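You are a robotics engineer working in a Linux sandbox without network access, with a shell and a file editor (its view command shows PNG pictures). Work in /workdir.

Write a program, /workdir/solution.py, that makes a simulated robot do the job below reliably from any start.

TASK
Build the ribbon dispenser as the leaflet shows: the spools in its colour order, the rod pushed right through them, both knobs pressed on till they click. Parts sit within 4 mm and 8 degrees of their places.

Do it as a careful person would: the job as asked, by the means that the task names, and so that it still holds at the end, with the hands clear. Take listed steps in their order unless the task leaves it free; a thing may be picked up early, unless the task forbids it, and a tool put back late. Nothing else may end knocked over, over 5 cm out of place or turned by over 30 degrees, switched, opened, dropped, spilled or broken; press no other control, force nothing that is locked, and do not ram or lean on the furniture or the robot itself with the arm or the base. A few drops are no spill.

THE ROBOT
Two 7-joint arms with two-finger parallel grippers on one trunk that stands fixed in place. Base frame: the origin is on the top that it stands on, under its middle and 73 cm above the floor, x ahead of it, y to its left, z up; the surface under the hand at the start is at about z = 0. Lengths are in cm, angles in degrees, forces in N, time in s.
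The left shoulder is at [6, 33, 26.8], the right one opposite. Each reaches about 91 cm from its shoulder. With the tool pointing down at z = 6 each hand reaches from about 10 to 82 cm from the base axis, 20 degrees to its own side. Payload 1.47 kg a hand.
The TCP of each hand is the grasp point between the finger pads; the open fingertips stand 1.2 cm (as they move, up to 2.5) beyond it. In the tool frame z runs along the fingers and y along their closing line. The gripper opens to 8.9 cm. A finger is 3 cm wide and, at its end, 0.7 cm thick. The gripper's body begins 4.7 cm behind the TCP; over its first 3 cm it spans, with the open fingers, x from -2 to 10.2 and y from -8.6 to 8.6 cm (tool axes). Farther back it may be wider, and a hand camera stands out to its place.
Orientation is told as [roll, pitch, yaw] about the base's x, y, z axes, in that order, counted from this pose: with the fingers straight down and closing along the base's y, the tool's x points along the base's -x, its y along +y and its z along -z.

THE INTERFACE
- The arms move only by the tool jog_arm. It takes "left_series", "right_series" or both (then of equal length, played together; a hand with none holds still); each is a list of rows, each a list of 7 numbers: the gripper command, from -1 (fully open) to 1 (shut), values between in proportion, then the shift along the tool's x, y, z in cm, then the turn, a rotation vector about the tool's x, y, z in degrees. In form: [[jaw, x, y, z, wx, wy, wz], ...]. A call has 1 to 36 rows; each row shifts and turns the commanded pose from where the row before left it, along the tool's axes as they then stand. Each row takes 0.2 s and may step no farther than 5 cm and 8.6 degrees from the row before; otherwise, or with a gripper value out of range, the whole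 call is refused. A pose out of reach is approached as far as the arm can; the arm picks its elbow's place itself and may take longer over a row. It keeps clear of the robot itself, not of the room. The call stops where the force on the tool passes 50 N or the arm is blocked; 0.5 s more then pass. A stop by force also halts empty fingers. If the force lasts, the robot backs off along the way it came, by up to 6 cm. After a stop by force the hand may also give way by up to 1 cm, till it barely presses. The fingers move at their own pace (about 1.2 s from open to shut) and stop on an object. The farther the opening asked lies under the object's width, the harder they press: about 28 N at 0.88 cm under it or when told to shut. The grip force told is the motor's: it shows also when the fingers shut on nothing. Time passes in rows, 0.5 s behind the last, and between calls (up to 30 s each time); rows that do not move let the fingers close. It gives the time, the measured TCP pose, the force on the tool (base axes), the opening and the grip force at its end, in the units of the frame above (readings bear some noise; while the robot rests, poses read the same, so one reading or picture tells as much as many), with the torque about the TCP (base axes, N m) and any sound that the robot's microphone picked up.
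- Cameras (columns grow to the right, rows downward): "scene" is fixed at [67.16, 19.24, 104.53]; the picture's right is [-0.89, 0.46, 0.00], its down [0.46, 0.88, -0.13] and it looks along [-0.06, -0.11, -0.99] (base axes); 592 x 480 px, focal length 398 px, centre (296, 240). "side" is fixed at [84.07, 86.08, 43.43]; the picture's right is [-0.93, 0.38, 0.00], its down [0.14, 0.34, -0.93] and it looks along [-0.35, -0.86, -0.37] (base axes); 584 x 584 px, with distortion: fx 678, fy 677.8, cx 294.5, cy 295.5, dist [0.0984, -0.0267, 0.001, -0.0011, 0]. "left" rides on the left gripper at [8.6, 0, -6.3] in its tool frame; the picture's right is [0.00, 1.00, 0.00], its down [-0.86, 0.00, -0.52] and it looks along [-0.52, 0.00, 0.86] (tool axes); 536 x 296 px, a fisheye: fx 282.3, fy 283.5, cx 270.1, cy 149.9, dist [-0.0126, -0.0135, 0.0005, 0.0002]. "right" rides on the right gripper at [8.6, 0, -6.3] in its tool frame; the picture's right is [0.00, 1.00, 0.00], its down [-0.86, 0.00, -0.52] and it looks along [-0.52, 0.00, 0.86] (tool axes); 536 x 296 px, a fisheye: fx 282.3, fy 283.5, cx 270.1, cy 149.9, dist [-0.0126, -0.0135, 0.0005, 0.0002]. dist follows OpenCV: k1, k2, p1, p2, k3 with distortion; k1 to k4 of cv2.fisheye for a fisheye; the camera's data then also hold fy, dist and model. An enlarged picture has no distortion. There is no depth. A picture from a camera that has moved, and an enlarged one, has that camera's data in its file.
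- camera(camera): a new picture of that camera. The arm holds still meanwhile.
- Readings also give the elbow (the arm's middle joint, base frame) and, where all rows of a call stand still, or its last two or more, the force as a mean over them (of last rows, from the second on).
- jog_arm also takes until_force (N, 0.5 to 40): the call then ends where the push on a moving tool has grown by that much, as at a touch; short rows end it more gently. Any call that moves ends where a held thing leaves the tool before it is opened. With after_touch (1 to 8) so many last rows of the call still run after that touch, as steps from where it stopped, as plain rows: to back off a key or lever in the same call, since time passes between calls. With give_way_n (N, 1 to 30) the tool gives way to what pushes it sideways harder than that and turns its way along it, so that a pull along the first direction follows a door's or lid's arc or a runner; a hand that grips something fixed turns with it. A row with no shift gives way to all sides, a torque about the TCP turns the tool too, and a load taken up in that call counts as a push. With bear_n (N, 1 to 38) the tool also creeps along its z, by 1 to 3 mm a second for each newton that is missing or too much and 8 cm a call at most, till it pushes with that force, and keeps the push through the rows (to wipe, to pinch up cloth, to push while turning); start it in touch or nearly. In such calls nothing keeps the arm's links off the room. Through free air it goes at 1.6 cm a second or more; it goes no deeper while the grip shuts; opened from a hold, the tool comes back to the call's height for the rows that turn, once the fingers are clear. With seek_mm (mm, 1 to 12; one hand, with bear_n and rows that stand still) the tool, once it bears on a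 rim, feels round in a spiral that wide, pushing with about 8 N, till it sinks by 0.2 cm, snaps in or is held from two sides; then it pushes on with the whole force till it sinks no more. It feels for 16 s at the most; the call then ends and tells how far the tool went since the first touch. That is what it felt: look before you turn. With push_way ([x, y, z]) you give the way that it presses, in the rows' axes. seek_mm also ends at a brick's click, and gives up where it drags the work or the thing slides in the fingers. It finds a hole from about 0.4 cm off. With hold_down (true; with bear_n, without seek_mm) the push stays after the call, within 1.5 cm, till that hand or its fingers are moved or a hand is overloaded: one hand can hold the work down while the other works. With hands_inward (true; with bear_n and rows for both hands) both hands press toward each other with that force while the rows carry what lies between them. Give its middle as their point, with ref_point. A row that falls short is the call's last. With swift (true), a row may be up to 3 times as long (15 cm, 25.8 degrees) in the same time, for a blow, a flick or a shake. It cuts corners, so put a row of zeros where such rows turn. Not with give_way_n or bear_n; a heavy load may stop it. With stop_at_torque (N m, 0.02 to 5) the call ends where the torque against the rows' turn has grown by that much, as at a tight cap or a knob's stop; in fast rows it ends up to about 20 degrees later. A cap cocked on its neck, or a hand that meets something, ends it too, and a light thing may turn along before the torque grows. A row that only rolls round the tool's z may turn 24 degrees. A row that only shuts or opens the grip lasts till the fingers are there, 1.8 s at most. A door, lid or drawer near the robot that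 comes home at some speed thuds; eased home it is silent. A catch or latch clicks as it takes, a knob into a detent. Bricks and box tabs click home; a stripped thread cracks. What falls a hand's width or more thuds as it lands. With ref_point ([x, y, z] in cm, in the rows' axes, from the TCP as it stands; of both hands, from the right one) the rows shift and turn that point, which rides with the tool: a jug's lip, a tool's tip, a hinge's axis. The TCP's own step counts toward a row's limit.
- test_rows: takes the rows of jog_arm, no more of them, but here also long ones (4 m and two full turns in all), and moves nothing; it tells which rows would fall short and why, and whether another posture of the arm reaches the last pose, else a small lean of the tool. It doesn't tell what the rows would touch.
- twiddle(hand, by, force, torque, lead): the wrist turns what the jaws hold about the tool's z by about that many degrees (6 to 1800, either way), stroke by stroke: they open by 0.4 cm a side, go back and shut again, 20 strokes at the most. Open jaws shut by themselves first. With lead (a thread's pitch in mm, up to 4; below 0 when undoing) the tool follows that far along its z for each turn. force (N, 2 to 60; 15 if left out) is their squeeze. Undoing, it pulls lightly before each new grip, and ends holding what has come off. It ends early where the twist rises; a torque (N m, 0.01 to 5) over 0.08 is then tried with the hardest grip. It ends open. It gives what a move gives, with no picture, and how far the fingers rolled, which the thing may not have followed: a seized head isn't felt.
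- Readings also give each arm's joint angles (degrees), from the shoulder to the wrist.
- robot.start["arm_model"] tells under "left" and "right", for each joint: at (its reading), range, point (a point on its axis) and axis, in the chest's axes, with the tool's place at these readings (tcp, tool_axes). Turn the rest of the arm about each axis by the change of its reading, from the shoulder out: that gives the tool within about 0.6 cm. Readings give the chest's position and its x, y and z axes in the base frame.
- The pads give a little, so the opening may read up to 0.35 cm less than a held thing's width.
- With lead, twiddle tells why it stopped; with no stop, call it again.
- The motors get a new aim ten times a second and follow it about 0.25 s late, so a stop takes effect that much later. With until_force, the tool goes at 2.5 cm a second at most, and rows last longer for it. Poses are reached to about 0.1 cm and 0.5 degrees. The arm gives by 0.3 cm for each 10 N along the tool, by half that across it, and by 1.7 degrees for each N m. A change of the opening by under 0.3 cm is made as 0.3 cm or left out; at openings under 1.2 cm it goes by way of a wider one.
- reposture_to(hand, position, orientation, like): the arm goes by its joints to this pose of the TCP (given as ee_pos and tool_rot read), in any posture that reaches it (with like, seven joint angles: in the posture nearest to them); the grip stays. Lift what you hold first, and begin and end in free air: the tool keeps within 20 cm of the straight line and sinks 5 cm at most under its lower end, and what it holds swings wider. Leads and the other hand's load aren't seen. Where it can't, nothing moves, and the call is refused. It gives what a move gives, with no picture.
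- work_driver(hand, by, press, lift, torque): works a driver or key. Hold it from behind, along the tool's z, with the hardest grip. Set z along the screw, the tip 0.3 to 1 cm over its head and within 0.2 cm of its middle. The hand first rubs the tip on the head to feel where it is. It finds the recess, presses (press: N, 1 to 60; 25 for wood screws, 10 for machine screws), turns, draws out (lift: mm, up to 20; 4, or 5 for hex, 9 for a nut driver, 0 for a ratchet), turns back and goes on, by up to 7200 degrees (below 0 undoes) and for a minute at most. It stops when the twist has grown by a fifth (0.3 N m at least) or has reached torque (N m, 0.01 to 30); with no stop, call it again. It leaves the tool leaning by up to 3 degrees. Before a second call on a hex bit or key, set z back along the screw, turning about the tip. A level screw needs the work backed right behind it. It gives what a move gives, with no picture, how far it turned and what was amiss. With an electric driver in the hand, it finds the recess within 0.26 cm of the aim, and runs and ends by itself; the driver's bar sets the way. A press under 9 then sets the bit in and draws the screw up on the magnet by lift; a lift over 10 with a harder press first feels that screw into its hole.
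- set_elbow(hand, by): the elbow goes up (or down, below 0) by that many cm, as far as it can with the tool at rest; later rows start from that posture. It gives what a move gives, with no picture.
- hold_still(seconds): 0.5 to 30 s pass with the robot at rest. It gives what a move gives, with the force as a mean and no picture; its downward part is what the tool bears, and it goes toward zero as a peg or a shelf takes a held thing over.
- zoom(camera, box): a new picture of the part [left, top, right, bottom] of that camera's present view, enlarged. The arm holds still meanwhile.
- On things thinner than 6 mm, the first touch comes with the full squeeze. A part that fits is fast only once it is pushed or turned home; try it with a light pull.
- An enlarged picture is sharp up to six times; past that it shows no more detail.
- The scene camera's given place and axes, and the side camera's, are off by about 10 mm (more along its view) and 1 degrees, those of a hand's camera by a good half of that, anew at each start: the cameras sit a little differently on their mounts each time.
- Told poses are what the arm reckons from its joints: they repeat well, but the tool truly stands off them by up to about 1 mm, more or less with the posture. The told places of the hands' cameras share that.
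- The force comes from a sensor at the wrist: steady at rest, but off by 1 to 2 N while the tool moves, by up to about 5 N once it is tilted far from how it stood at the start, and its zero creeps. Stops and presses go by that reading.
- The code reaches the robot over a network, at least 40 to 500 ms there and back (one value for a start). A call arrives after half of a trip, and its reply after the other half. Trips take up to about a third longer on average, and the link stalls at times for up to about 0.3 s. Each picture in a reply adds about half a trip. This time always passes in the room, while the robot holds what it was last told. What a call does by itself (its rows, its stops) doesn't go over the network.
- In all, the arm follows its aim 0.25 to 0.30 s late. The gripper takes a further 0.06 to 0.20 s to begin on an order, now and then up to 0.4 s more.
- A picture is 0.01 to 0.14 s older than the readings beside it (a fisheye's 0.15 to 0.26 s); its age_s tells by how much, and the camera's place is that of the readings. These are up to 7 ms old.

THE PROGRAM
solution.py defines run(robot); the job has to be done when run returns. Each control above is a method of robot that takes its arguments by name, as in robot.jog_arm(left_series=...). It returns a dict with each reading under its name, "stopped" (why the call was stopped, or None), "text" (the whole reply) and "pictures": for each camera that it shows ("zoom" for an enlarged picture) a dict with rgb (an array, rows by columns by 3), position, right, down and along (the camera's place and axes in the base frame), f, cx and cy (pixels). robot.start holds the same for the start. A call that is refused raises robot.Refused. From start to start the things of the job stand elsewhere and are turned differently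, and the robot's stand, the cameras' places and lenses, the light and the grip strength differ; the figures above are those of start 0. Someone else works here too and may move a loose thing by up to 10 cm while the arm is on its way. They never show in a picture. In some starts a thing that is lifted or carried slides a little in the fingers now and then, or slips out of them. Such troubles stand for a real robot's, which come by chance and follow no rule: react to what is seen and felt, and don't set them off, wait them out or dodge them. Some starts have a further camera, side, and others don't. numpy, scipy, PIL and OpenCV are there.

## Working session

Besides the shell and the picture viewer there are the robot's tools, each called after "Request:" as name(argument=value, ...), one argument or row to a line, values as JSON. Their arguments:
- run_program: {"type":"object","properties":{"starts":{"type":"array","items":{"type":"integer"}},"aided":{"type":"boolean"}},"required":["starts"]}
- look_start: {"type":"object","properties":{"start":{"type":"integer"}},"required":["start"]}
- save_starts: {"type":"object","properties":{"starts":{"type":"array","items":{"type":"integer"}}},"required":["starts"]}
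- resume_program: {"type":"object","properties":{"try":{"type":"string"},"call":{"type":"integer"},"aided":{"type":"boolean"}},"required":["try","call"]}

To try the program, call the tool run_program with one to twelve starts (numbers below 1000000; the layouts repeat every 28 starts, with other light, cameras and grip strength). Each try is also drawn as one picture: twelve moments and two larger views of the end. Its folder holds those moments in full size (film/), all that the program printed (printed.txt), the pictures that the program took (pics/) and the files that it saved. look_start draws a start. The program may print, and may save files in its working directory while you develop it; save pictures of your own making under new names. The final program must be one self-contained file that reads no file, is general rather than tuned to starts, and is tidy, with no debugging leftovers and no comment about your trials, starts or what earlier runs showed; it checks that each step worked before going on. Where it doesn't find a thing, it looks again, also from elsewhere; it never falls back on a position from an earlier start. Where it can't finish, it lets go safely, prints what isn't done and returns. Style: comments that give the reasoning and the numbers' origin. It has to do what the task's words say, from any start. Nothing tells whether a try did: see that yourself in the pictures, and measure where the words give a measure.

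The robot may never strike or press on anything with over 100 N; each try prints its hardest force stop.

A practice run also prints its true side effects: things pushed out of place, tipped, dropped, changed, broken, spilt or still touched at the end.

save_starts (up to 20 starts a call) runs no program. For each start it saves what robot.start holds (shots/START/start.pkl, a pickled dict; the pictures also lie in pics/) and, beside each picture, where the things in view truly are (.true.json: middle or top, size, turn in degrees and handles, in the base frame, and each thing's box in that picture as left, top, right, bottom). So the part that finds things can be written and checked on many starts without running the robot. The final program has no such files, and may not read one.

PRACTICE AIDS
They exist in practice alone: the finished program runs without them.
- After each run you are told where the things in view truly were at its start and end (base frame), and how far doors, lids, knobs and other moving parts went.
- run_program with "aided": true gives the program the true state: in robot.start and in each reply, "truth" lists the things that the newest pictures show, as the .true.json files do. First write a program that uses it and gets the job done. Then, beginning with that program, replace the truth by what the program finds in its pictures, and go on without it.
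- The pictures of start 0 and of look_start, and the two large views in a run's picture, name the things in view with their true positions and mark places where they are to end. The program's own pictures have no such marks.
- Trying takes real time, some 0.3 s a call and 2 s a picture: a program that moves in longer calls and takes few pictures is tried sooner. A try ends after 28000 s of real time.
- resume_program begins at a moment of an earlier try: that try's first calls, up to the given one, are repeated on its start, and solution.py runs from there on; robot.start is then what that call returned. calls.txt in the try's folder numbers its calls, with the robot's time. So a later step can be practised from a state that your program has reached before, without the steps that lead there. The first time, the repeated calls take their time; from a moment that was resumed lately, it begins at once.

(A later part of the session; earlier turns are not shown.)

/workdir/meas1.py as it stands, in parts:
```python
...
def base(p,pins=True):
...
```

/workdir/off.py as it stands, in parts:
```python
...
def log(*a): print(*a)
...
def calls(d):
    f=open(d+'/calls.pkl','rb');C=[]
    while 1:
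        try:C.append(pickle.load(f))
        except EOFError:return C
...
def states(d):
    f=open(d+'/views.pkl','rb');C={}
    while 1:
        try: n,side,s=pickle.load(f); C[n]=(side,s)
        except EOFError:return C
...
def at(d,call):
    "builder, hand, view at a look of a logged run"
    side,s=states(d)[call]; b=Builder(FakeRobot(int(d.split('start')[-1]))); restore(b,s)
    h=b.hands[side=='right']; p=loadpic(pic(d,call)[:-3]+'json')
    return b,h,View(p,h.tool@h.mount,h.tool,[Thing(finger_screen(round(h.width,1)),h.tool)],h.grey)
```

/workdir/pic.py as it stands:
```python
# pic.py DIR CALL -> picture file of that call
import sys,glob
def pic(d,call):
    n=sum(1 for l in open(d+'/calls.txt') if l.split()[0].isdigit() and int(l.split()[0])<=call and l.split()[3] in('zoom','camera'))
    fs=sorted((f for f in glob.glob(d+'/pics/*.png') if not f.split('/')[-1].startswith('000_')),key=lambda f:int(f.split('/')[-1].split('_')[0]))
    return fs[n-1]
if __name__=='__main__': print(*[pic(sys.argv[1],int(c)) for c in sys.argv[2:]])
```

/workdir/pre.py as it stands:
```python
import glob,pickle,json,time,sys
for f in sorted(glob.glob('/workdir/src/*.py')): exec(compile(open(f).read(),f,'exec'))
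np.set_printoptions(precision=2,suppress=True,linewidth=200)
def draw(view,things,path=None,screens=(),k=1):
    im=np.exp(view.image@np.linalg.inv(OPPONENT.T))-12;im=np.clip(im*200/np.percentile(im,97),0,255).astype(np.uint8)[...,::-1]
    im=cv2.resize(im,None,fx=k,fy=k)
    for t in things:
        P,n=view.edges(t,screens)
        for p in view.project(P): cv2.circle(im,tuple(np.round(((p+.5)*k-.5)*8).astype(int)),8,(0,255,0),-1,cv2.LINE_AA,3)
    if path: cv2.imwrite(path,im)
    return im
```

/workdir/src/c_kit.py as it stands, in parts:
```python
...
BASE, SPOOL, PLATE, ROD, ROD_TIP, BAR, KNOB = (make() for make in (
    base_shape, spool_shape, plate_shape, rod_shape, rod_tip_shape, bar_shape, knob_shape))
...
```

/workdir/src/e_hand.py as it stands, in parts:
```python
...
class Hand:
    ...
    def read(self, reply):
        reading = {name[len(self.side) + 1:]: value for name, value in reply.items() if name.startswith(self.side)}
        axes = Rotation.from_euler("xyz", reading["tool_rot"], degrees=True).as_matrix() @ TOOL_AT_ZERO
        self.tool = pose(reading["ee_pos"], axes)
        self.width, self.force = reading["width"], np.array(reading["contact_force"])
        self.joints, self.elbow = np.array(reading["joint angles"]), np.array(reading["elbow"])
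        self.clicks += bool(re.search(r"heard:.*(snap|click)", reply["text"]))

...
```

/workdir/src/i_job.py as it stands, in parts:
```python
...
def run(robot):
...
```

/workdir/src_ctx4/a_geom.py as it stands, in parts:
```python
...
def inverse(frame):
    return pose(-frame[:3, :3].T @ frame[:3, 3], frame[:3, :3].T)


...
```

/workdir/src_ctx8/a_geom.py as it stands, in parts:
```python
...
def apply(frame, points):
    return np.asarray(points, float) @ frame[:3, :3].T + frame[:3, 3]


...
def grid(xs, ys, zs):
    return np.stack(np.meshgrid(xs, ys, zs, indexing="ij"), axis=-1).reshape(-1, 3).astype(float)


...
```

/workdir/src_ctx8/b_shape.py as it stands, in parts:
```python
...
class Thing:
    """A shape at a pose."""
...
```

Request:
run_program(
  starts=[2061,2089,2117,2020,2019,2054,2042,2018,2021,2031],
)

```text
start 2061: the program ran to its end; ended at 1243 s after 728 calls; force stops 0; side effects: none; picture: runs/035_start2061/film.png
truly, at the start (base frame, cm): dispenser end plate middle [75.0, -41.0, 4.7], turned 135.0 degrees; dispenser end plate middle [70.7, -36.7, 4.7], turned 135.0 degrees; red ribbon spool middle [79.2, -26.6, 4.0], turned 135.0 degrees; orange ribbon spool middle [44.0, 8.7, 4.0], turned 135.0 degrees; yellow ribbon spool middle [85.2, -32.5, 4.0], turned 135.0 degrees; green ribbon spool middle [50.0, 2.7, 4.0], turned 135.0 degrees; teal ribbon spool middle [76.3, -23.6, 4.0], turned 135.0 degrees; blue ribbon spool middle [38.1, 14.6, 4.0], turned 135.0 degrees; purple ribbon spool middle [88.1, -35.5, 4.0], turned 135.0 degrees; pink ribbon spool middle [41.0, 11.6, 4.0], turned 135.0 degrees; white ribbon spool middle [82.2, -29.5, 4.0], turned 135.0 degrees; black ribbon spool middle [47.0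, 5.7, 4.0], turned 135.0 degrees; dispenser rod middle [60.8, -12.8, 3.1], turned 135.0 degrees; ribbon guide bar middle [65.1, -8.5, 1.6], turned 135.0 degrees; push-on knob middle [41.0, -1.4, 2.0], turned 135.0 degrees; push-on knob middle [36.1, 3.5, 2.0], turned 135.0 degrees
truly, at the end (base frame, cm): dispenser end plate middle [42.5, -12.8, 4.9], turned 135.0 degrees; dispenser end plate middle [60.8, -30.9, 5.0], turned 135.0 degrees; red ribbon spool middle [59.3, -29.3, 4.8], turned 135.0 degrees; orange ribbon spool middle [57.6, -27.6, 4.8], turned 136.0 degrees; yellow ribbon spool middle [55.8, -26.1, 4.8], turned 135.0 degrees; green ribbon spool middle [54.2, -24.3, 4.8], turned 136.0 degrees; teal ribbon spool middle [52.4, -22.7, 4.8], turned 136.0 degrees; blue ribbon spool middle [50.7, -21.1, 4.8], turned 136.0 degrees; purple ribbon spool middle [48.9, -19.5, 4.8], turned 135.0 degrees; pink ribbon spool middle [47.3, -17.7, 4.8], turned 135.0 degrees; white ribbon spool middle [45.7, -16.0, 4.8], turned 135.0 degrees; black ribbon spool middle [44.1, -14.4, 4.8], turned 136.0 degrees; dispenser rod middle [50.8, -21.0, 4.8], turned 135.0 degrees; ribbon guide bar middle [65.1, -8.5, 1.6], turned 135.0 degrees; push-on knob middle [41.0, -1.4, 2.0], turned 135.0 degrees; push-on knob middle [36.1, 3.5, 2.0], turned 135.0 degrees
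pink spool: the pink spool isn't in its place yet
rod: the rod isn't in its place yet
rod: the rod isn't in its place yet
rod: the rod isn't in its place yet
rod: the rod isn't in its place yet
rod: the rod isn't in its place yet
rod: the rod isn't in its place yet
rod: the rod isn't in its place yet
Stopped: the rod can't be put in its place
Not done: rod, guide bar, first knob, second knob.

start 2089: the program ran to its end; ended at 1064 s after 610 calls; force stops 0; side effects: none; picture: runs/035_start2089/film.png
truly, at the start (base frame, cm): dispenser end plate middle [75.0, -41.0, 4.7], turned 135.0 degrees; dispenser end plate middle [70.8, -36.7, 4.7], turned 135.0 degrees; red ribbon spool middle [79.2, -26.5, 4.0], turned 135.0 degrees; orange ribbon spool middle [44.0, 8.7, 4.0], turned 135.0 degrees; yellow ribbon spool middle [85.2, -32.5, 4.0], turned 135.0 degrees; green ribbon spool middle [50.0, 2.7, 4.0], turned 135.0 degrees; teal ribbon spool middle [76.3, -23.5, 4.0], turned 135.0 degrees; blue ribbon spool middle [38.1, 14.6, 4.0], turned 135.0 degrees; purple ribbon spool middle [88.2, -35.4, 4.0], turned 135.0 degrees; pink ribbon spool middle [41.0, 11.7, 4.0], turned 135.0 degrees; white ribbon spool middle [82.2, -29.5, 4.0], turned 135.0 degrees; black ribbon spool middle [47.0, 5.7, 4.0], turned 135.0 degrees; dispenser rod middle [60.8, -12.8, 3.1], turned 135.0 degrees; ribbon guide bar middle [65.1, -8.5, 1.6], turned 135.0 degrees; push-on knob middle [41.0, -1.4, 2.0], turned 135.0 degrees; push-on knob middle [36.1, 3.5, 2.0], turned 135.0 degrees
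truly, at the end (base frame, cm): dispenser end plate middle [42.7, -12.8, 4.9], turned 135.0 degrees; dispenser end plate middle [60.8, -30.9, 4.9], turned 135.0 degrees; red ribbon spool middle [59.3, -29.3, 4.8], turned 135.0 degrees; orange ribbon spool middle [57.6, -27.6, 4.8], turned 135.0 degrees; yellow ribbon spool middle [55.8, -26.2, 4.8], turned 135.0 degrees; green ribbon spool middle [54.1, -24.5, 4.8], turned 135.0 degrees; teal ribbon spool middle [52.6, -22.7, 4.8], turned 135.0 degrees; blue ribbon spool middle [50.8, -21.1, 4.8], turned 135.0 degrees; purple ribbon spool middle [49.2, -19.5, 4.8], turned 135.0 degrees; pink ribbon spool middle [47.4, -17.7, 4.8], turned 135.0 degrees; white ribbon spool middle [45.9, -16.1, 4.8], turned 135.0 degrees; black ribbon spool middle [44.1, -14.5, 4.8], turned 136.0 degrees; dispenser rod middle [51.5, -21.6, 4.6], turned 135.0 degrees; ribbon guide bar middle [55.4, -18.2, 4.1], turned 135.0 degrees; push-on knob middle [62.8, -25.6, 5.5], turned 105.0 degrees; push-on knob middle [47.9, -10.7, 5.5], turned 135.0 degrees
The dispenser is built.

start 2117: the program ran to its end; ended at 1144 s after 680 calls; force stops 0; side effects: none; picture: runs/035_start2117/film.png
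truly, at the start (base frame, cm): dispenser end plate middle [75.0, -41.0, 4.7], turned 135.0 degrees; dispenser end plate middle [70.8, -36.7, 4.7], turned 135.0 degrees; red ribbon spool middle [79.2, -26.5, 4.0], turned 135.0 degrees; orange ribbon spool middle [44.0, 8.7, 4.0], turned 135.0 degrees; yellow ribbon spool middle [85.2, -32.5, 4.0], turned 135.0 degrees; green ribbon spool middle [50.0, 2.7, 4.0], turned 135.0 degrees; teal ribbon spool middle [76.3, -23.5, 4.0], turned 135.0 degrees; blue ribbon spool middle [38.1, 14.6, 4.0], turned 135.0 degrees; purple ribbon spool middle [88.2, -35.4, 4.0], turned 135.0 degrees; pink ribbon spool middle [41.0, 11.7, 4.0], turned 135.0 degrees; white ribbon spool middle [82.2, -29.5, 4.0], turned 135.0 degrees; black ribbon spool middle [47.0, 5.7, 4.0], turned 135.0 degrees; dispenser rod middle [60.8, -12.8, 3.1], turned 135.0 degrees; ribbon guide bar middle [65.1, -8.5, 1.6], turned 135.0 degrees; push-on knob middle [41.0, -1.4, 2.0], turned 135.0 degrees; push-on knob middle [36.1, 3.5, 2.0], turned 135.0 degrees
truly, at the end (base frame, cm): dispenser end plate middle [60.9, -30.4, 5.4], turned 135.0 degrees; dispenser end plate middle [42.5, -12.7, 4.9], turned 135.0 degrees; red ribbon spool middle [59.3, -29.1, 4.8], turned 136.0 degrees; orange ribbon spool middle [57.5, -27.5, 4.8], turned 137.0 degrees; yellow ribbon spool middle [55.9, -25.9, 4.8], turned 135.0 degrees; green ribbon spool middle [54.2, -24.2, 4.8], turned 135.0 degrees; teal ribbon spool middle [52.5, -22.6, 4.8], turned 135.0 degrees; blue ribbon spool middle [50.8, -20.9, 4.8], turned 134.0 degrees; purple ribbon spool middle [49.0, -19.3, 4.8], turned 136.0 degrees; pink ribbon spool middle [47.4, -17.5, 4.8], turned 135.0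 degrees; white ribbon spool middle [45.7, -16.1, 4.8], turned 136.0 degrees; black ribbon spool middle [44.0, -14.3, 4.8], turned 135.0 degrees; dispenser rod middle [51.1, -21.0, 4.9], turned 137.0 degrees; ribbon guide bar middle [55.3, -18.1, 4.1], turned 135.0 degrees; push-on knob middle [62.8, -25.4, 5.5], turned 106.0 degrees; push-on knob middle [47.9, -10.7, 5.5], turned 135.0 degrees
The dispenser is built.

start 2020: the program ran to its end; ended at 1068 s after 721 calls; force stops 0; side effects: none; picture: runs/035_start2020/film.png
truly, at the start (base frame, cm): dispenser end plate middle [44.0, -32.0, 4.7], turned 90.0 degrees; dispenser end plate middle [44.0, -26.0, 4.7], turned 90.0 degrees; red ribbon spool middle [57.2, -24.8, 4.0], turned 90.0 degrees; orange ribbon spool middle [57.3, 25.0, 4.0], turned 90.0 degrees; yellow ribbon spool middle [57.2, -33.2, 4.0], turned 90.0 degrees; green ribbon spool middle [57.3, 16.6, 4.0], turned 90.0 degrees; teal ribbon spool middle [57.2, -20.6, 4.0], turned 90.0 degrees; blue ribbon spool middle [57.3, 33.4, 4.0], turned 90.0 degrees; purple ribbon spool middle [57.2, -37.4, 4.0], turned 90.0 degrees; pink ribbon spool middle [57.3, 29.2, 4.0], turned 90.0 degrees; white ribbon spool middle [57.2, -29.0, 4.0], turned 90.0 degrees; black ribbon spool middle [57.3, 20.8, 4.0], turned 90.0 degrees; dispenser rod middle [53.9, -2.1, 3.1], turned 90.0 degrees; ribbon guide bar middle [60.0, -2.0, 1.6], turned 90.0 degrees; push-on knob middle [48.0, 20.0, 2.0], turned 90.0 degrees; push-on knob middle [48.0, 27.0, 2.0], turned 90.0 degrees
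truly, at the end (base frame, cm): dispenser end plate middle [41.0, -14.8, 4.9], turned 90.0 degrees; dispenser end plate middle [41.1, 10.7, 4.9], turned 90.0 degrees; red ribbon spool middle [41.1, -12.7, 4.8], turned 90.0 degrees; orange ribbon spool middle [40.9, -10.3, 4.8], turned 90.0 degrees; yellow ribbon spool middle [41.0, -7.9, 4.8], turned 90.0 degrees; green ribbon spool middle [41.0, -5.6, 4.8], turned 90.0 degrees; teal ribbon spool middle [41.2, -3.2, 4.8], turned 90.0 degrees; blue ribbon spool middle [41.1, -0.9, 4.8], turned 90.0 degrees; purple ribbon spool middle [40.9, 1.5, 4.8], turned 90.0 degrees; pink ribbon spool middle [41.1, 3.8, 4.8], turned 90.0 degrees; white ribbon spool middle [41.0, 6.1, 4.8], turned 90.0 degrees; black ribbon spool middle [40.9, 8.5, 4.8], turned 90.0 degrees; dispenser rod middle [41.0, -1.7, 4.6], turned 89.0 degrees; ribbon guide bar middle [46.3, -2.1, 4.1], turned 90.0 degrees; push-on knob middle [46.3, 8.4, 5.5], turned 75.0 degrees; push-on knob middle [46.2, -12.6, 5.5], turned 45.0 degrees
The dispenser is built.

start 2019: the program ran to its end; ended at 1355 s after 858 calls; force stops 0; side effects: none; picture: runs/035_start2019/film.png
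truly, at the start (base frame, cm): dispenser end plate middle [75.0, -41.0, 4.7], turned 135.0 degrees; dispenser end plate middle [70.7, -36.7, 4.7], turned 135.0 degrees; red ribbon spool middle [79.2, -26.5, 4.0], turned 135.0 degrees; orange ribbon spool middle [44.0, 8.7, 4.0], turned 135.0 degrees; yellow ribbon spool middle [85.2, -32.5, 4.0], turned 135.0 degrees; green ribbon spool middle [50.0, 2.7, 4.0], turned 135.0 degrees; teal ribbon spool middle [76.3, -23.5, 4.0], turned 135.0 degrees; blue ribbon spool middle [38.1, 14.6, 4.0], turned 135.0 degrees; purple ribbon spool middle [88.2, -35.4, 4.0], turned 135.0 degrees; pink ribbon spool middle [41.0, 11.7, 4.0], turned 135.0 degrees; white ribbon spool middle [82.2, -29.5, 4.0], turned 135.0 degrees; black ribbon spool middle [47.0, 5.7, 4.0], turned 135.0 degrees; dispenser rod middle [60.8, -12.8, 3.1], turned 135.0 degrees; ribbon guide bar middle [65.1, -8.5, 1.6], turned 135.0 degrees; push-on knob middle [41.0, -1.4, 2.0], turned 135.0 degrees; push-on knob middle [36.1, 3.5, 2.0], turned 135.0 degrees
truly, at the end (base frame, cm): dispenser end plate middle [60.7, -30.8, 4.9], turned 135.0 degrees; dispenser end plate middle [42.6, -12.8, 4.9], turned 135.0 degrees; red ribbon spool middle [59.3, -29.2, 4.8], turned 135.0 degrees; orange ribbon spool middle [57.5, -27.7, 4.8], turned 135.0 degrees; yellow ribbon spool middle [55.7, -26.1, 4.8], turned 135.0 degrees; green ribbon spool middle [54.1, -24.4, 4.8], turned 135.0 degrees; teal ribbon spool middle [52.4, -22.8, 4.8], turned 135.0 degrees; blue ribbon spool middle [50.7, -21.1, 4.8], turned 136.0 degrees; purple ribbon spool middle [48.9, -19.5, 4.8], turned 136.0 degrees; pink ribbon spool middle [47.3, -17.8, 4.8], turned 136.0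 degrees; white ribbon spool middle [45.6, -16.1, 4.8], turned 136.0 degrees; black ribbon spool middle [43.9, -14.4, 4.8], turned -45.0 degrees; dispenser rod middle [51.4, -21.5, 4.6], turned 136.0 degrees; ribbon guide bar middle [55.3, -18.2, 4.1], turned 135.0 degrees; push-on knob middle [47.8, -10.7, 5.5], turned 120.0 degrees; push-on knob middle [62.7, -25.5, 5.5], turned 90.0 degrees
black spool: the right arm fell short: stopped in row 7 (right hand): the held thing left the tool; the commanded pose is now the measured one
The dispenser is built.

start 2054: the program ran to its end; ended at 1148 s after 556 calls; force stops 0; side effects: none; picture: runs/035_start2054/film.png
truly, at the start (base frame, cm): dispenser end plate middle [75.0, -41.0, 4.7], turned 135.0 degrees; dispenser end plate middle [70.7, -36.7, 4.7], turned 135.0 degrees; red ribbon spool middle [79.2, -26.5, 4.0], turned 135.0 degrees; orange ribbon spool middle [44.0, 8.7, 4.0], turned 135.0 degrees; yellow ribbon spool middle [85.2, -32.5, 4.0], turned 135.0 degrees; green ribbon spool middle [50.0, 2.7, 4.0], turned 135.0 degrees; teal ribbon spool middle [76.3, -23.5, 4.0], turned 135.0 degrees; blue ribbon spool middle [38.1, 14.6, 4.0], turned 135.0 degrees; purple ribbon spool middle [88.2, -35.4, 4.0], turned 135.0 degrees; pink ribbon spool middle [41.0, 11.7, 4.0], turned 135.0 degrees; white ribbon spool middle [82.2, -29.5, 4.0], turned 135.0 degrees; black ribbon spool middle [47.0, 5.7, 4.0], turned 135.0 degrees; dispenser rod middle [60.8, -12.8, 3.1], turned 135.0 degrees; ribbon guide bar middle [65.1, -8.5, 1.6], turned 135.0 degrees; push-on knob middle [41.0, -1.4, 2.0], turned 135.0 degrees; push-on knob middle [36.1, 3.5, 2.0], turned 135.0 degrees
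truly, at the end (base frame, cm): dispenser end plate middle [60.8, -30.9, 4.9], turned 135.0 degrees; dispenser end plate middle [42.6, -12.9, 4.9], turned 135.0 degrees; red ribbon spool middle [59.4, -29.3, 4.8], turned 135.0 degrees; orange ribbon spool middle [57.5, -27.8, 4.8], turned 135.0 degrees; yellow ribbon spool middle [55.9, -26.2, 4.8], turned 135.0 degrees; green ribbon spool middle [54.1, -24.5, 4.8], turned 135.0 degrees; teal ribbon spool middle [52.5, -22.8, 4.8], turned 135.0 degrees; blue ribbon spool middle [50.9, -21.1, 4.8], turned 135.0 degrees; purple ribbon spool middle [49.1, -19.5, 4.8], turned 135.0 degrees; pink ribbon spool middle [47.5, -17.7, 4.8], turned 135.0 degrees; white ribbon spool middle [46.0, -16.1, 4.8], turned 136.0 degrees; black ribbon spool middle [44.1, -14.5, 4.8], turned 135.0 degrees; dispenser rod middle [51.5, -21.7, 4.6], turned 135.0 degrees; ribbon guide bar middle [55.3, -18.2, 4.1], turned 135.0 degrees; push-on knob middle [62.8, -25.6, 5.5], turned 105.0 degrees; push-on knob middle [47.9, -10.8, 5.5], turned 135.0 degrees
The dispenser is built.

start 2042: the program ran to its end; ended at 918 s after 546 calls; force stops 0; side effects: none; picture: runs/035_start2042/film.png
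truly, at the start (base frame, cm): dispenser end plate middle [75.0, -41.0, 4.7], turned 135.0 degrees; dispenser end plate middle [70.7, -36.7, 4.7], turned 135.0 degrees; red ribbon spool middle [79.2, -26.5, 4.0], turned 135.0 degrees; orange ribbon spool middle [44.0, 8.7, 4.0], turned 135.0 degrees; yellow ribbon spool middle [85.2, -32.5, 4.0], turned 135.0 degrees; green ribbon spool middle [50.0, 2.7, 4.0], turned 135.0 degrees; teal ribbon spool middle [76.3, -23.5, 4.0], turned 135.0 degrees; blue ribbon spool middle [38.1, 14.6, 4.0], turned 135.0 degrees; purple ribbon spool middle [88.2, -35.4, 4.0], turned 135.0 degrees; pink ribbon spool middle [41.0, 11.7, 4.0], turned 135.0 degrees; white ribbon spool middle [82.2, -29.5, 4.0], turned 135.0 degrees; black ribbon spool middle [47.0, 5.7, 4.0], turned 135.0 degrees; dispenser rod middle [60.8, -12.8, 3.1], turned 135.0 degrees; ribbon guide bar middle [65.1, -8.5, 1.6], turned 135.0 degrees; push-on knob middle [41.0, -1.4, 2.0], turned 135.0 degrees; push-on knob middle [36.1, 3.5, 2.0], turned 135.0 degrees
truly, at the end (base frame, cm): dispenser end plate middle [60.8, -30.8, 4.9], turned 135.0 degrees; dispenser end plate middle [42.6, -12.8, 4.9], turned 135.0 degrees; red ribbon spool middle [59.4, -29.1, 4.8], turned 135.0 degrees; orange ribbon spool middle [57.4, -27.8, 4.8], turned 135.0 degrees; yellow ribbon spool middle [55.9, -26.0, 4.8], turned 135.0 degrees; green ribbon spool middle [54.1, -24.4, 4.8], turned 135.0 degrees; teal ribbon spool middle [52.5, -22.7, 4.8], turned 135.0 degrees; blue ribbon spool middle [50.8, -21.0, 4.8], turned 135.0 degrees; purple ribbon spool middle [49.1, -19.4, 4.8], turned 135.0 degrees; pink ribbon spool middle [47.5, -17.6, 4.8], turned 135.0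 degrees; white ribbon spool middle [45.7, -16.1, 4.8], turned 135.0 degrees; black ribbon spool middle [44.2, -14.4, 4.8], turned 135.0 degrees; dispenser rod middle [51.5, -21.5, 4.6], turned 135.0 degrees; ribbon guide bar middle [55.3, -18.1, 4.1], turned 135.0 degrees; push-on knob middle [62.8, -25.6, 5.5], turned 104.0 degrees; push-on knob middle [47.9, -10.7, 5.5], turned 135.0 degrees
The dispenser is built.

start 2018: the program ran to its end; ended at 1025 s after 572 calls; force stops 0; side effects: none; picture: runs/035_start2018/film.png
truly, at the start (base frame, cm): dispenser end plate middle [44.0, -32.0, 4.7], turned 90.0 degrees; dispenser end plate middle [44.0, -26.0, 4.7], turned 90.0 degrees; red ribbon spool middle [57.2, -24.8, 4.0], turned 90.0 degrees; orange ribbon spool middle [57.3, 25.0, 4.0], turned 90.0 degrees; yellow ribbon spool middle [57.2, -33.2, 4.0], turned 90.0 degrees; green ribbon spool middle [57.3, 16.6, 4.0], turned 90.0 degrees; teal ribbon spool middle [57.2, -20.6, 4.0], turned 90.0 degrees; blue ribbon spool middle [57.3, 33.4, 4.0], turned 90.0 degrees; purple ribbon spool middle [57.2, -37.4, 4.0], turned 90.0 degrees; pink ribbon spool middle [57.3, 29.2, 4.0], turned 90.0 degrees; white ribbon spool middle [57.2, -29.0, 4.0], turned 90.0 degrees; black ribbon spool middle [57.3, 20.8, 4.0], turned 90.0 degrees; dispenser rod middle [53.9, -2.1, 3.1], turned 90.0 degrees; ribbon guide bar middle [60.0, -2.0, 1.6], turned 90.0 degrees; push-on knob middle [48.0, 20.0, 2.0], turned 90.0 degrees; push-on knob middle [48.0, 27.0, 2.0], turned 90.0 degrees
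truly, at the end (base frame, cm): dispenser end plate middle [41.1, -14.9, 4.9], turned 90.0 degrees; dispenser end plate middle [41.1, 10.7, 4.9], turned 90.0 degrees; red ribbon spool middle [41.1, -12.7, 4.8], turned 90.0 degrees; orange ribbon spool middle [41.1, -10.4, 4.8], turned 90.0 degrees; yellow ribbon spool middle [41.0, -8.1, 4.8], turned 90.0 degrees; green ribbon spool middle [40.8, -5.6, 4.8], turned 90.0 degrees; teal ribbon spool middle [41.2, -3.3, 4.8], turned 90.0 degrees; blue ribbon spool middle [41.0, -0.9, 4.8], turned 90.0 degrees; purple ribbon spool middle [40.9, 1.4, 4.8], turned 90.0 degrees; pink ribbon spool middle [41.1, 3.7, 4.8], turned 90.0 degrees; white ribbon spool middle [40.9, 6.1, 4.8], turned 90.0 degrees; black ribbon spool middle [41.1, 8.5, 4.8], turned 90.0 degrees; dispenser rod middle [41.2, -1.8, 4.6], turned 90.0 degrees; ribbon guide bar middle [46.2, -2.1, 4.1], turned 90.0 degrees; push-on knob middle [46.2, -12.6, 5.5], turned 61.0 degrees; push-on knob middle [46.3, 8.4, 5.5], turned 60.0 degrees
The dispenser is built.

start 2021: the program ran to its end; ended at 1069 s after 612 calls; force stops 0; side effects: none; picture: runs/035_start2021/film.png
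truly, at the start (base frame, cm): dispenser end plate middle [44.0, -22.0, 4.7], turned 90.0 degrees; dispenser end plate middle [44.0, -16.0, 4.7], turned 90.0 degrees; red ribbon spool middle [57.2, -14.8, 4.0], turned 90.0 degrees; orange ribbon spool middle [57.3, 35.0, 4.0], turned 90.0 degrees; yellow ribbon spool middle [57.2, -23.2, 4.0], turned 90.0 degrees; green ribbon spool middle [57.3, 26.6, 4.0], turned 90.0 degrees; teal ribbon spool middle [57.3, -10.6, 4.0], turned 90.0 degrees; blue ribbon spool middle [57.3, 43.4, 4.0], turned 90.0 degrees; purple ribbon spool middle [57.2, -27.4, 4.0], turned 90.0 degrees; pink ribbon spool middle [57.3, 39.2, 4.0], turned 90.0 degrees; white ribbon spool middle [57.2, -19.0, 4.0], turned 90.0 degrees; black ribbon spool middle [57.3, 30.8, 4.0], turned 90.0 degrees; dispenser rod middle [53.9, 7.9, 3.1], turned 90.0 degrees; ribbon guide bar middle [60.0, 8.0, 1.6], turned 90.0 degrees; push-on knob middle [48.0, 30.0, 2.0], turned 90.0 degrees; push-on knob middle [48.0, 37.0, 2.0], turned 90.0 degrees
truly, at the end (base frame, cm): dispenser end plate middle [41.2, -4.9, 4.9], turned 90.0 degrees; dispenser end plate middle [41.1, 20.7, 4.9], turned 90.0 degrees; red ribbon spool middle [41.2, -2.7, 4.8], turned 90.0 degrees; orange ribbon spool middle [41.2, -0.3, 4.8], turned 90.0 degrees; yellow ribbon spool middle [41.0, 1.9, 4.8], turned 90.0 degrees; green ribbon spool middle [41.0, 4.4, 4.8], turned 90.0 degrees; teal ribbon spool middle [41.1, 6.7, 4.8], turned 90.0 degrees; blue ribbon spool middle [41.0, 9.1, 4.8], turned 90.0 degrees; purple ribbon spool middle [41.1, 11.5, 4.8], turned 90.0 degrees; pink ribbon spool middle [41.0, 13.9, 4.8], turned 90.0 degrees; white ribbon spool middle [41.2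, 16.2, 4.8], turned 90.0 degrees; black ribbon spool middle [41.1, 18.5, 4.8], turned 90.0 degrees; dispenser rod middle [41.1, 8.3, 4.6], turned 90.0 degrees; ribbon guide bar middle [46.3, 7.9, 4.1], turned 90.0 degrees; push-on knob middle [46.3, -2.6, 5.5], turned 61.0 degrees; push-on knob middle [46.3, 18.4, 5.5], turned 59.0 degrees
The dispenser is built.

start 2031: the program ran to its end; ended at 1255 s after 726 calls; force stops 0; side effects: none; picture: runs/035_start2031/film.png
truly, at the start (base frame, cm): dispenser end plate middle [44.0, -42.0, 4.7], turned 90.0 degrees; dispenser end plate middle [44.0, -36.0, 4.7], turned 90.0 degrees; red ribbon spool middle [57.3, -34.8, 4.0], turned 90.0 degrees; orange ribbon spool middle [57.3, 15.0, 4.0], turned 90.0 degrees; yellow ribbon spool middle [57.3, -43.2, 4.0], turned 90.0 degrees; green ribbon spool middle [57.3, 6.6, 4.0], turned 90.0 degrees; teal ribbon spool middle [57.3, -30.6, 4.0], turned 90.0 degrees; blue ribbon spool middle [57.3, 23.4, 4.0], turned 90.0 degrees; purple ribbon spool middle [57.3, -47.4, 4.0], turned 90.0 degrees; pink ribbon spool middle [57.3, 19.2, 4.0], turned 90.0 degrees; white ribbon spool middle [57.3, -39.0, 4.0], turned 90.0 degrees; black ribbon spool middle [57.3, 10.8, 4.0], turned 90.0 degrees; dispenser rod middle [53.9, -12.0, 3.1], turned 90.0 degrees; ribbon guide bar middle [60.0, -12.0, 1.6], turned 90.0 degrees; push-on knob middle [48.0, 10.0, 2.0], turned 90.0 degrees; push-on knob middle [48.0, 17.0, 2.0], turned 90.0 degrees
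truly, at the end (base frame, cm): dispenser end plate middle [41.0, -24.8, 4.9], turned 90.0 degrees; dispenser end plate middle [41.1, 0.8, 4.9], turned 90.0 degrees; red ribbon spool middle [40.9, -22.6, 4.8], turned 89.0 degrees; orange ribbon spool middle [41.0, -20.3, 4.8], turned 90.0 degrees; yellow ribbon spool middle [41.0, -17.9, 4.8], turned 89.0 degrees; green ribbon spool middle [40.9, -15.6, 4.8], turned 90.0 degrees; teal ribbon spool middle [40.9, -13.2, 4.8], turned 90.0 degrees; blue ribbon spool middle [41.0, -10.9, 4.8], turned 90.0 degrees; purple ribbon spool middle [41.1, -8.5, 4.8], turned 90.0 degrees; pink ribbon spool middle [41.1, -6.1, 4.8], turned 90.0 degrees; white ribbon spool middle [41.1, -3.8, 4.8], turned 90.0 degrees; black ribbon spool middle [41.2, -1.4, 4.8], turned 90.0 degrees; dispenser rod middle [41.0, -11.7, 4.6], turned 90.0 degrees; ribbon guide bar middle [46.2, -12.0, 4.1], turned 90.0 degrees; push-on knob middle [46.2, -22.5, 5.5], turned 61.0 degrees; push-on knob middle [46.3, -1.5, 5.5], turned 74.0 degrees
The dispenser is built.
```

```bash
cd /workdir; for s in 2061 2089 2117; do echo == $s; grep -E "^slide|^ ridge|^ slid \[|^leaflet|leant|END|left the tool" runs/035_start$s/log.txt | cut -c1-110; done; grep -E "push (end|STOP|True)" runs/035_start2061/log.txt | head -3; for d in runs/035_*; do grep -E "END|leant" $d/log.txt | cut -c1-200; done
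```

```text
== 2061
leaflet 0.81 [ 52.33 -50.17  11.2 ]
slide [-4.5  -7.79  0.  ] 92.02
 ridge [ 0.07 -0.02 -0.94] [-0.2  0.   0.3]
 slid [-4.64 -7.79 -3.76] [-1.1 -0.2  1. ]
leaflet 0.53 [ 47.22 -55.87  10.76]
slide [ 0.61 -2.1   0.  ] 89.78
 ridge [ 0.05  0.02 -1.7 ] [-0.8  0.1  0.8]
 slid [ 0.74 -1.92 -1.74] [-2.9  3.3  7. ]
leaflet 0.76 [ 47.33 -57.39  10.41]
slide [ 0.5  -0.58  0.  ] 92.52
slide [3.75 5.05 0.  ] 92.52
 ridge [ 0.05  0.04 -0.98] [-0.3  0.2  1.1]
 slid [ 3.67  4.47 -0.42] [-4.2 -3.9 11.7]
leaflet 0.78 [ 51.05 -55.5   10.28]
slide [0.03 3.17 0.  ] 100.53
 ridge [ 0.03  0.01 -1.18] [ 0.3 -0.7  1.3]
 slid [-0.06  2.86 -1.44] [-2.5 -2.3  5.1]
leaflet 0.8 [ 51.1  -53.81  10.34]
slide [-0.03  1.48  0.  ] 98.1
END 728 1240.5 [0, 0]
== 2089
leaflet 0.8 [ 52.51 -50.29  11.01]
slide [-4.5  -7.79  0.  ] 92.1
 ridge [ 0.08 -0.04 -1.08] [ 0.1 -0.4  0.5]
 slid [-4.37 -7.61 -2.02] [1.3 2.5 6.8]
leaflet 0.74 [ 47.26 -55.92  10.17]
slide [ 0.75 -2.16  0.  ] 91.93
 ridge [-0.   -0.09 -1.12] [ 0.  -0.8  0.7]
 slid [ 0.63 -2.25 -1.81] [-0.8 -0.6  1. ]
leaflet 0.76 [ 47.98 -57.68  10.4 ]
slide [ 0.03 -0.4   0.  ] 91.91
slide [3.28 5.23 0.  ] 91.91
 ridge [ 0.02 -0.02 -0.83] [-0.1 -0.2 -0.1]
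 slid [ 3.35  4.6  -0.09] [-2.1 -5.6 11.6]
leaflet 0.79 [ 50.66 -53.82  10.18]
slide [0.6  1.37 0.  ] 94.65
END 610 1062.0 [0, 2]
== 2117
leaflet 0.89 [ 52.39 -50.25  10.84]
slide [-4.5  -7.79  0.  ] 91.93
 ridge [ 0.08  0.   -1.05] [-0.4  0.   1.1]
   #103 jog_arm stopped in row 18 (right hand): the held thing left the tool; the commanded pose is now the me
 slid [-1.62 -2.68 -1.91] [0.8 0.  0.4]
leaflet 0.85 [ 50.12 -52.46  10.09]
slide [-2.23 -5.58  0.  ] 91.36
 ridge [ 0.   -0.03 -0.99] [-0.7  0.   0.8]
 slid [-2.08 -5.51 -1.68] [2.3 2.5 7.2]
leaflet 0.8 [ 47.79 -56.43  10.08]
slide [ 0.1  -1.62  0.  ] 90.64
 ridge [ 0.05 -0.04 -1.02] [-0.2 -0.3  0.8]
 slid [ 0.03 -1.62 -1.7 ] [-0.2  0.1  0. ]
leaflet 0.79 [ 47.78 -57.55  10.34]
slide [ 0.11 -0.49  0.  ] 90.4
slide [3.36 5.14 0.  ] 90.4
 ridge [-0.04 -0.02 -0.87] [-2.  -1.   0.4]
 slid [ 3.31  4.7  -0.2 ] [-3.4 -4.7  9.9]
leaflet 0.52 [ 51.26 -55.82  10.93]
slide [-0.12  3.4  -0.  ] 99.39
 ridge [-0.   -0.07 -1.45] [-1.2 -0.5 -0.2]
 slid [-0.18  2.91 -1.66] [-3.1 -5.2  7.6]
leaflet 0.89 [ 51.48 -55.14  10.02]
slide [-0.34  2.72  0.  ] 100.65
 ridge [ 0.01 -0.06 -0.85] [-0.6 -0.7 -0.3]
 slid [-0.38  2.34 -1.22] [-2.4 -2.4  7. ]
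leaflet 0.87 [ 51.35 -53.77  10.04]
slide [-0.21  1.35  0.  ] 98.14
END 680 1142.3 [0, 2]
 push end [[-0.02, 0.65, -0.04], [0.01, -27.25, -0.02]] [-0.6  0.4 -0.6]
 push end [[-0.03, 0.58, -0.19], [0.13, -27.32, -0.62]] [-0.6 -0.3 -0.9]
 push end [[0.05, 0.5, -0.15], [0.31, -27.4, -0.26]] [-1.  -0.1 -0.3]
END 572 1025.0 [1, 1]
   #89 reposture_to the right upper arm leant on something, up to 49 N / stopped (right hand): the arm was blocked (upper arm on something outside); the commanded pose is now the measured one
   #90 jog_arm the right upper arm leant on something, up to 52 N
   #533 reposture_to the right upper arm leant on something, up to 56 N / stopped (right hand): the arm was blocked; the commanded pose is now the measured one
END 858 1355.2 [0, 2]
END 721 1068.0 [1, 1]
END 612 1068.7 [1, 1]
END 726 1254.5 [0, 2]
END 546 917.6 [0, 2]
END 556 1147.5 [0, 2]
END 728 1240.5 [0, 0]
END 610 1062.0 [0, 2]
END 680 1142.3 [0, 2]
```

```bash
cd /workdir && sed -n '/^== rod 0/,/^== rod 3/p' runs/035_start2061/log.txt | grep -v repost | cut -c1-170; grep "push end" runs/03[125]_*/log.txt | cut -c1-120
```

```text
== rod 0 call 459 t 773.9
 off rod 12.77 -1.7
plan rod left 3.19 (([ 0.,  0., -0.]), (-6.319104508317679)) (([ 0.,  0., -0.]), (6.8780694396971285)) 2026 2
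measure rod 0.84 [51.85 -3.97  3.26] [ 0.04 -0.14 -0.   -0.01 -0.   -0.46]
 at False [-0.    0.09  0.04 -0.    0.09  0.11] [ 0.  -0.4 -0.6]
 grip 1.75 [ 1.   2.2 -0.3]
 load 0.74 [-0.02  0.01 -0.    0.    0.    0.01] 1.75
 tip 0.76 [ 0.01  0.06 -0.01] 0.73 [0.41 0.11 0.31]
 push False [[-0.08, 20.94, -0.05], [-0.05, -6.96, 0.02]] [ 0.1  0.  -1.3]
 load 0.81 [0.01 0.02 0.   0.   0.   0.02] 1.75
 push False [[-0.09, 12.74, -0.15], [-0.11, -15.16, -0.08]] [-0.4  0.3 -0.6]
 load 0.8 [-0.01  0.    0.    0.    0.    0.01] 1.75
 push False [[-0.02, 4.74, -0.06], [0.19, -23.16, -0.18]] [-0.4  0.   0. ]
 load 0.81 [-0.01  0.   -0.    0.    0.    0.07] 1.75
 push False [[-0.03, 0.81, -0.04], [0.01, -27.09, -0.02]] [-1.1  0.1 -0.4]
 push end [[-0.02, 0.65, -0.04], [0.01, -27.25, -0.02]] [-0.6  0.4 -0.6]
 off rod 0.66 -0.18
MISHAP the rod isn't in its place yet 507
== rod 1 call 508 t 879.9
examine rod 0.77 [-0.06 13.84  1.17  0.88 -0.    0.01]
   colours [None, ([4.37, 0.8 , 0.28]), ([4.43, 0.64, 0.24])]
 off rod 0.76 -0.3
plan rod left 3.16 (([ 0.62,  0.62, -0.  ]), (7.037137538989526)) (([ 0.,  0., -0.]), (6.8780694396971285)) 2188 2
measure rod 0.54 [ 41.79 -12.16   4.63] [-0.05 -0.03  0.    0.    0.    0.11]
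 at False [-0.02 -0.07  0.05  0.1   0.08  0.15] [-0.2 -0.3 -0.9]
 grip 1.75 [-0.4  0.  -0.7]
 push end [[-0.03, 0.58, -0.19], [0.13, -27.32, -0.62]] [-0.6 -0.3 -0.9]
 off rod 0.6 -0.3
MISHAP the rod isn't in its place yet 537
== rod 2 call 538 t 930.2
examine rod 0.74 [ 0.04 13.72  1.21  0.22  0.   -0.14]
   colours [None, ([4.29, 0.84, 0.28]), ([4.4 , 0.67, 0.24])]
 off rod 0.63 -0.28
plan rod left 3.1 (([ 0.16,  0.16, -0.  ]), (6.774084491797765)) (([ 0.,  0., -0.]), (6.8780694396971285)) 2188 2
measure rod 0.55 [ 41.92 -12.18   4.67] [-0.06 -0.01  0.    0.    0.    0.26]
 at False [ 0.01 -0.08 -0.03  0.3   0.02 -0.05] [-0.2 -0.6 -0.8]
 grip 1.75 [-0.9 -0.3 -0.6]
 push end [[0.05, 0.5, -0.15], [0.31, -27.4, -0.26]] [-1.  -0.1 -0.3]
 off rod 0.51 -0.28
MISHAP the rod isn't in its place yet 566
== rod 3 call 567 t 979.5
runs/031_start1038/log.txt: push end [[-0.02, -0.12, -0.0], [-0.01, -28.02, -0.0]] [ 0.9  2.5 -0.9]
runs/031_start1040/log.txt: push end [[-0.04, -0.18, 0.16], [-0.01, -28.08, 0.25]] [-0.6  1.3  0.3]
runs/031_start1049/log.txt: push end [[0.01, -0.11, 0.06], [0.12, -28.01, -0.0]] [-0.2  0.7  0.1]
runs/031_start1054/log.txt: push end [[0.07, -0.13, 0.09], [0.11, -28.03, 0.12]] [ 0.1  2.6 -0.7]
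runs/031_start1055/log.txt: push end [[0.02, -0.19, -0.03], [0.04, -28.09, -0.09]] [-0.4  3.8  0.5]
runs/031_start1078/log.txt: push end [[0.03, -0.08, -0.01], [-0.1, -27.98, -0.11]] [-0.1  1.2 -0.1]
runs/031_start1079/log.txt: push end [[-0.02, -0.09, 0.15], [-0.01, -27.99, 0.15]] [ 0.9  1.1 -0.8]
runs/031_start1080/log.txt: push end [[-0.05, -0.1, 0.07], [-0.04, -28.0, 0.0]] [ 0.8  2.4 -0.7]
runs/031_start1151/log.txt: push end [[0.0, -0.04, -0.21], [0.08, -27.94, -0.36]] [-0.6  0.7  0.2]
runs/032_start2016/log.txt: push end [[0.06, -0.13, 0.1], [0.22, -28.03, 0.07]] [-0.7  2.6  0. ]
runs/032_start2017/log.txt: push end [[-0.04, -0.16, 0.02], [0.03, -28.06, -0.04]] [ 0.   1.1 -0.4]
runs/032_start2025/log.txt: push end [[-0.09, -0.1, -0.02], [-0.05, -28.0, 0.03]] [ 0.3 -0.6  0.2]
runs/032_start2032/log.txt: push end [[0.06, -0.07, 0.04], [0.25, -27.97, -0.05]] [0.8 1.  0. ]
runs/032_start2035/log.txt: push end [[0.03, -0.12, 0.06], [0.03, -28.02, 0.04]] [ 0.6  1.7 -0.7]
runs/032_start2043/log.txt: push end [[0.01, -0.18, -0.04], [0.18, -28.08, -0.07]] [-0.4  2.1  1.1]
runs/035_start2018/log.txt: push end [[0.08, -0.12, -0.02], [0.16, -28.02, -0.1]] [-0.5  1.1 -0.1]
runs/035_start2019/log.txt: push end [[-0.01, -0.06, -0.08], [-0.01, -27.96, -0.06]] [0.1 0.1 0.1]
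runs/035_start2020/log.txt: push end [[-0.03, -0.11, 0.06], [-0.13, -28.01, 0.03]] [ 0.3  1.2 -0.5]
runs/035_start2021/log.txt: push end [[-0.05, -0.22, -0.06], [0.03, -28.12, 0.02]] [ 0.7  1.8 -0.1]
runs/035_start2031/log.txt: push end [[-0.0, -0.14, 0.04], [0.01, -28.04, -0.07]] [0.6 1.  0. ]
runs/035_start2042/log.txt: push end [[0.02, -0.06, -0.12], [0.11, -27.96, -0.15]] [-0.5  0.7  0.7]
runs/035_start2054/log.txt: push end [[0.05, -0.01, -0.19], [0.05, -27.91, -0.25]] [-0.6  0.3 -1.8]
runs/035_start2061/log.txt: push end [[-0.02, 0.65, -0.04], [0.01, -27.25, -0.02]] [-0.6  0.4 -0.6]
runs/035_start2061/log.txt: push end [[-0.03, 0.58, -0.19], [0.13, -27.32, -0.62]] [-0.6 -0.3 -0.9]
runs/035_start2061/log.txt: push end [[0.05, 0.5, -0.15], [0.31, -27.4, -0.26]] [-1.  -0.1 -0.3]
runs/035_start2061/log.txt: push end [[0.06, 0.62, -0.27], [0.24, -27.28, -0.55]] [-0.8 -0.1 -0.7]
runs/035_start2061/log.txt: push end [[0.01, 0.51, -0.12], [0.37, -27.39, -0.33]] [-1.  -0.2 -0.9]
runs/035_start2061/log.txt: push end [[-0.03, 0.52, -0.16], [0.07, -27.38, -0.31]] [-0.4 -0.8 -0.9]
runs/035_start2061/log.txt: push end [[-0.04, 0.58, -0.19], [0.41, -27.32, -0.27]] [-1.  -0.2 -0.4]
runs/035_start2089/log.txt: push end [[0.01, -0.01, -0.16], [0.02, -27.91, -0.22]] [-0.4  0.3  0.7]
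runs/035_start2117/log.txt: push end [[0.03, -0.1, -0.08], [-0.06, -28.0, -0.19]] [-2.1  2.6  0.6]
```

```bash
cd /workdir; grep -n "^def " off.py; python3 - <<'E'
exec(open('off.py').read())
C=calls('runs/035_start2061')
for n in range(500,508):
    if n in C:
        c=C[n]; k=[x for x in c if isinstance(x,dict)]; a,r=k[0],k[1]
        rows=np.array(a.get('left_series',[[0]*7]))
        print(n,len(rows),rows[:,1:].sum(0),a.get('until_force'),r['t'],r['left_ee_pos'],r['left_contact_force'],r['stopped'],[l for l in r['text'].split('\n') if 'hardest' in l])
E
```

```text
2:def log(*a): print(*a)
3:def loadpic(j):
5:def scene_of(d,group=0):
14:def true_base(s):
21:def calls(d):
26:def calib(d,side):
30:def hand_view(d,call):
45:def tool_of(q,side): return pose(q[side+'_ee_pos'],Rotation.from_euler('xyz',q[side+'_tool_rot'],degrees=True).as_matrix()@TOOL_AT_ZERO)
46:def exact_view(d,call):
54:def zoom_calls(d): return [int(l.split()[0]) for l in open(d+'/calls.txt') if l.split()[0].isdigit() and l.split()[3]=='zoom']
55:def states(d):
63:def restore(b,s):
71:def at(d,call):
```

```bash
cd /workdir && sed -n 21,25p off.py; python3 - <<'E'
exec(open('off.py').read())
for n,name,a,r in calls('runs/035_start2061'):
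    if n in (501,502,503,504,505,533,534,535,562,563,564) and name=='jog_arm':
        rows=np.array(a.get('left_series',[[0]*7]))
        print(n,len(rows),rows[:,1:].sum(0),a.get('until_force'),r['t'],r['left_ee_pos'],r['left_contact_force'],r['stopped'],[l for l in r['text'].split('\n') if 'hardest' in l])
E
```

```text
def calls(d):
    f=open(d+'/calls.pkl','rb');C=[]
    while 1:
        try:C.append(pickle.load(f))
        except EOFError:return C
501 5 [ 1.   -0.01 -0.01  0.    0.   -0.  ] 4.0 866.7 [37.65, -7.97, 6.11] [-0.4, 0.0, 0.0] None []
504 21 [ 3.95 -0.05 -0.06 -0.07  0.09  0.08] 4.0 873.2 [40.43, -10.75, 6.12] [-1.1, 0.1, -0.4] None []
505 18 [ 1.05 -0.02 -0.03  0.   -0.02  0.02] 4 874.9 [40.55, -10.86, 6.12] [-0.6, 0.4, -0.6] stopped in row 5 (left hand): the force on the tool changed by as much as was asked; the commanded pose now lies on the row's line, as far along as the tool got []
533 3 [ 0.01  0.01  0.57 -0.04 -0.03 -0.05] 6 921.3 [40.48, -10.78, 5.96] [-0.2, -0.3, -0.9] None []
534 3 [0. 0. 0. 0. 0. 0.] None 923.2 [40.48, -10.78, 5.98] [-0.4, 0.0, -0.7] None []
535 16 [ 0.93 -0.06 -0.15 -0.05  0.92  0.58] 4 925.0 [40.57, -10.88, 5.98] [-0.6, -0.3, -0.9] stopped in row 6 (left hand): the force on the tool changed by as much as was asked; the commanded pose now lies on the row's line, as far along as the tool got []
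562 3 [ 0.    0.03  0.59 -0.1   0.03  0.02] 6 970.6 [40.63, -10.8, 6.06] [-0.2, -0.6, -0.8] None []
563 3 [0. 0. 0. 0. 0. 0.] None 972.4 [40.59, -10.84, 6.09] [-0.9, -0.3, -0.6] None []
564 15 [ 0.86  0.07 -0.18 -0.03  0.23  0.63] 4 974.5 [40.65, -10.93, 6.09] [-1.0, -0.1, -0.3] stopped in row 7 (left hand): the force on the tool changed by as much as was asked; the commanded pose now lies on the row's line, as far along as the tool got []
```

```bash
cd /workdir && python3 - <<'E'
exec(open('off.py').read())
d='runs/035_start2061'
S=states(d); print([ (n,S[n][0][0]) for n in S if 395<n<460])
import subprocess; print(subprocess.run(f"grep -n '^== \\|inspect first' {d}/log.txt | sed -n 11,16p",shell=True,capture_output=True,text=True).stdout)
E
ls runs/035_start2061/film
```

```text
[(402, 'r'), (404, 'r'), (410, 'r'), (416, 'r'), (427, 'r'), (429, 'r'), (444, 'r'), (448, 'r'), (453, 'r'), (456, 'r'), (459, 'r')]
195:== black spool 0 call 366 t 631.8
207:== first end plate 0 call 386 t 663.5
221:== second end plate 0 call 410 t 704.1
257: inspect first end plate 0.81 148 ((0.05135389568550436), (0.031332506330799426))
259:== rod 0 call 459 t 773.9
279:== rod 1 call 508 t 879.9

00_0s.png
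01_33s.png
02_87s.png
03_128s.png
04_221s.png
05_332s.png
06_458s.png
07_703s.png
08_822s.png
09_964s.png
10_1191s.png
11_1243s.png
```

```bash
cd /workdir && python3 - <<'E'
exec(open('off.py').read())
d='runs/035_start2061'
ims=[]
for n in (404,453):
    b,h,v=at(d,n); im=draw(v,b.leaflet+[Thing(ROD,b.base.frame@b.parts[12].seat)]); ims.append(cv2.resize(im,None,fx=560/im.shape[0],fy=560/im.shape[0]))
cv2.imwrite('v.png',np.hstack(ims))
print(apply(inverse(b.base.frame)@b.leaflet[1].frame,grid([-19,-15,0],(21,),[0])))
E
```

```text
[[ -3.43 -16.16  -1.94]
 [ -3.95 -15.84   2.01]
 [ -5.9  -14.61  16.83]]
```

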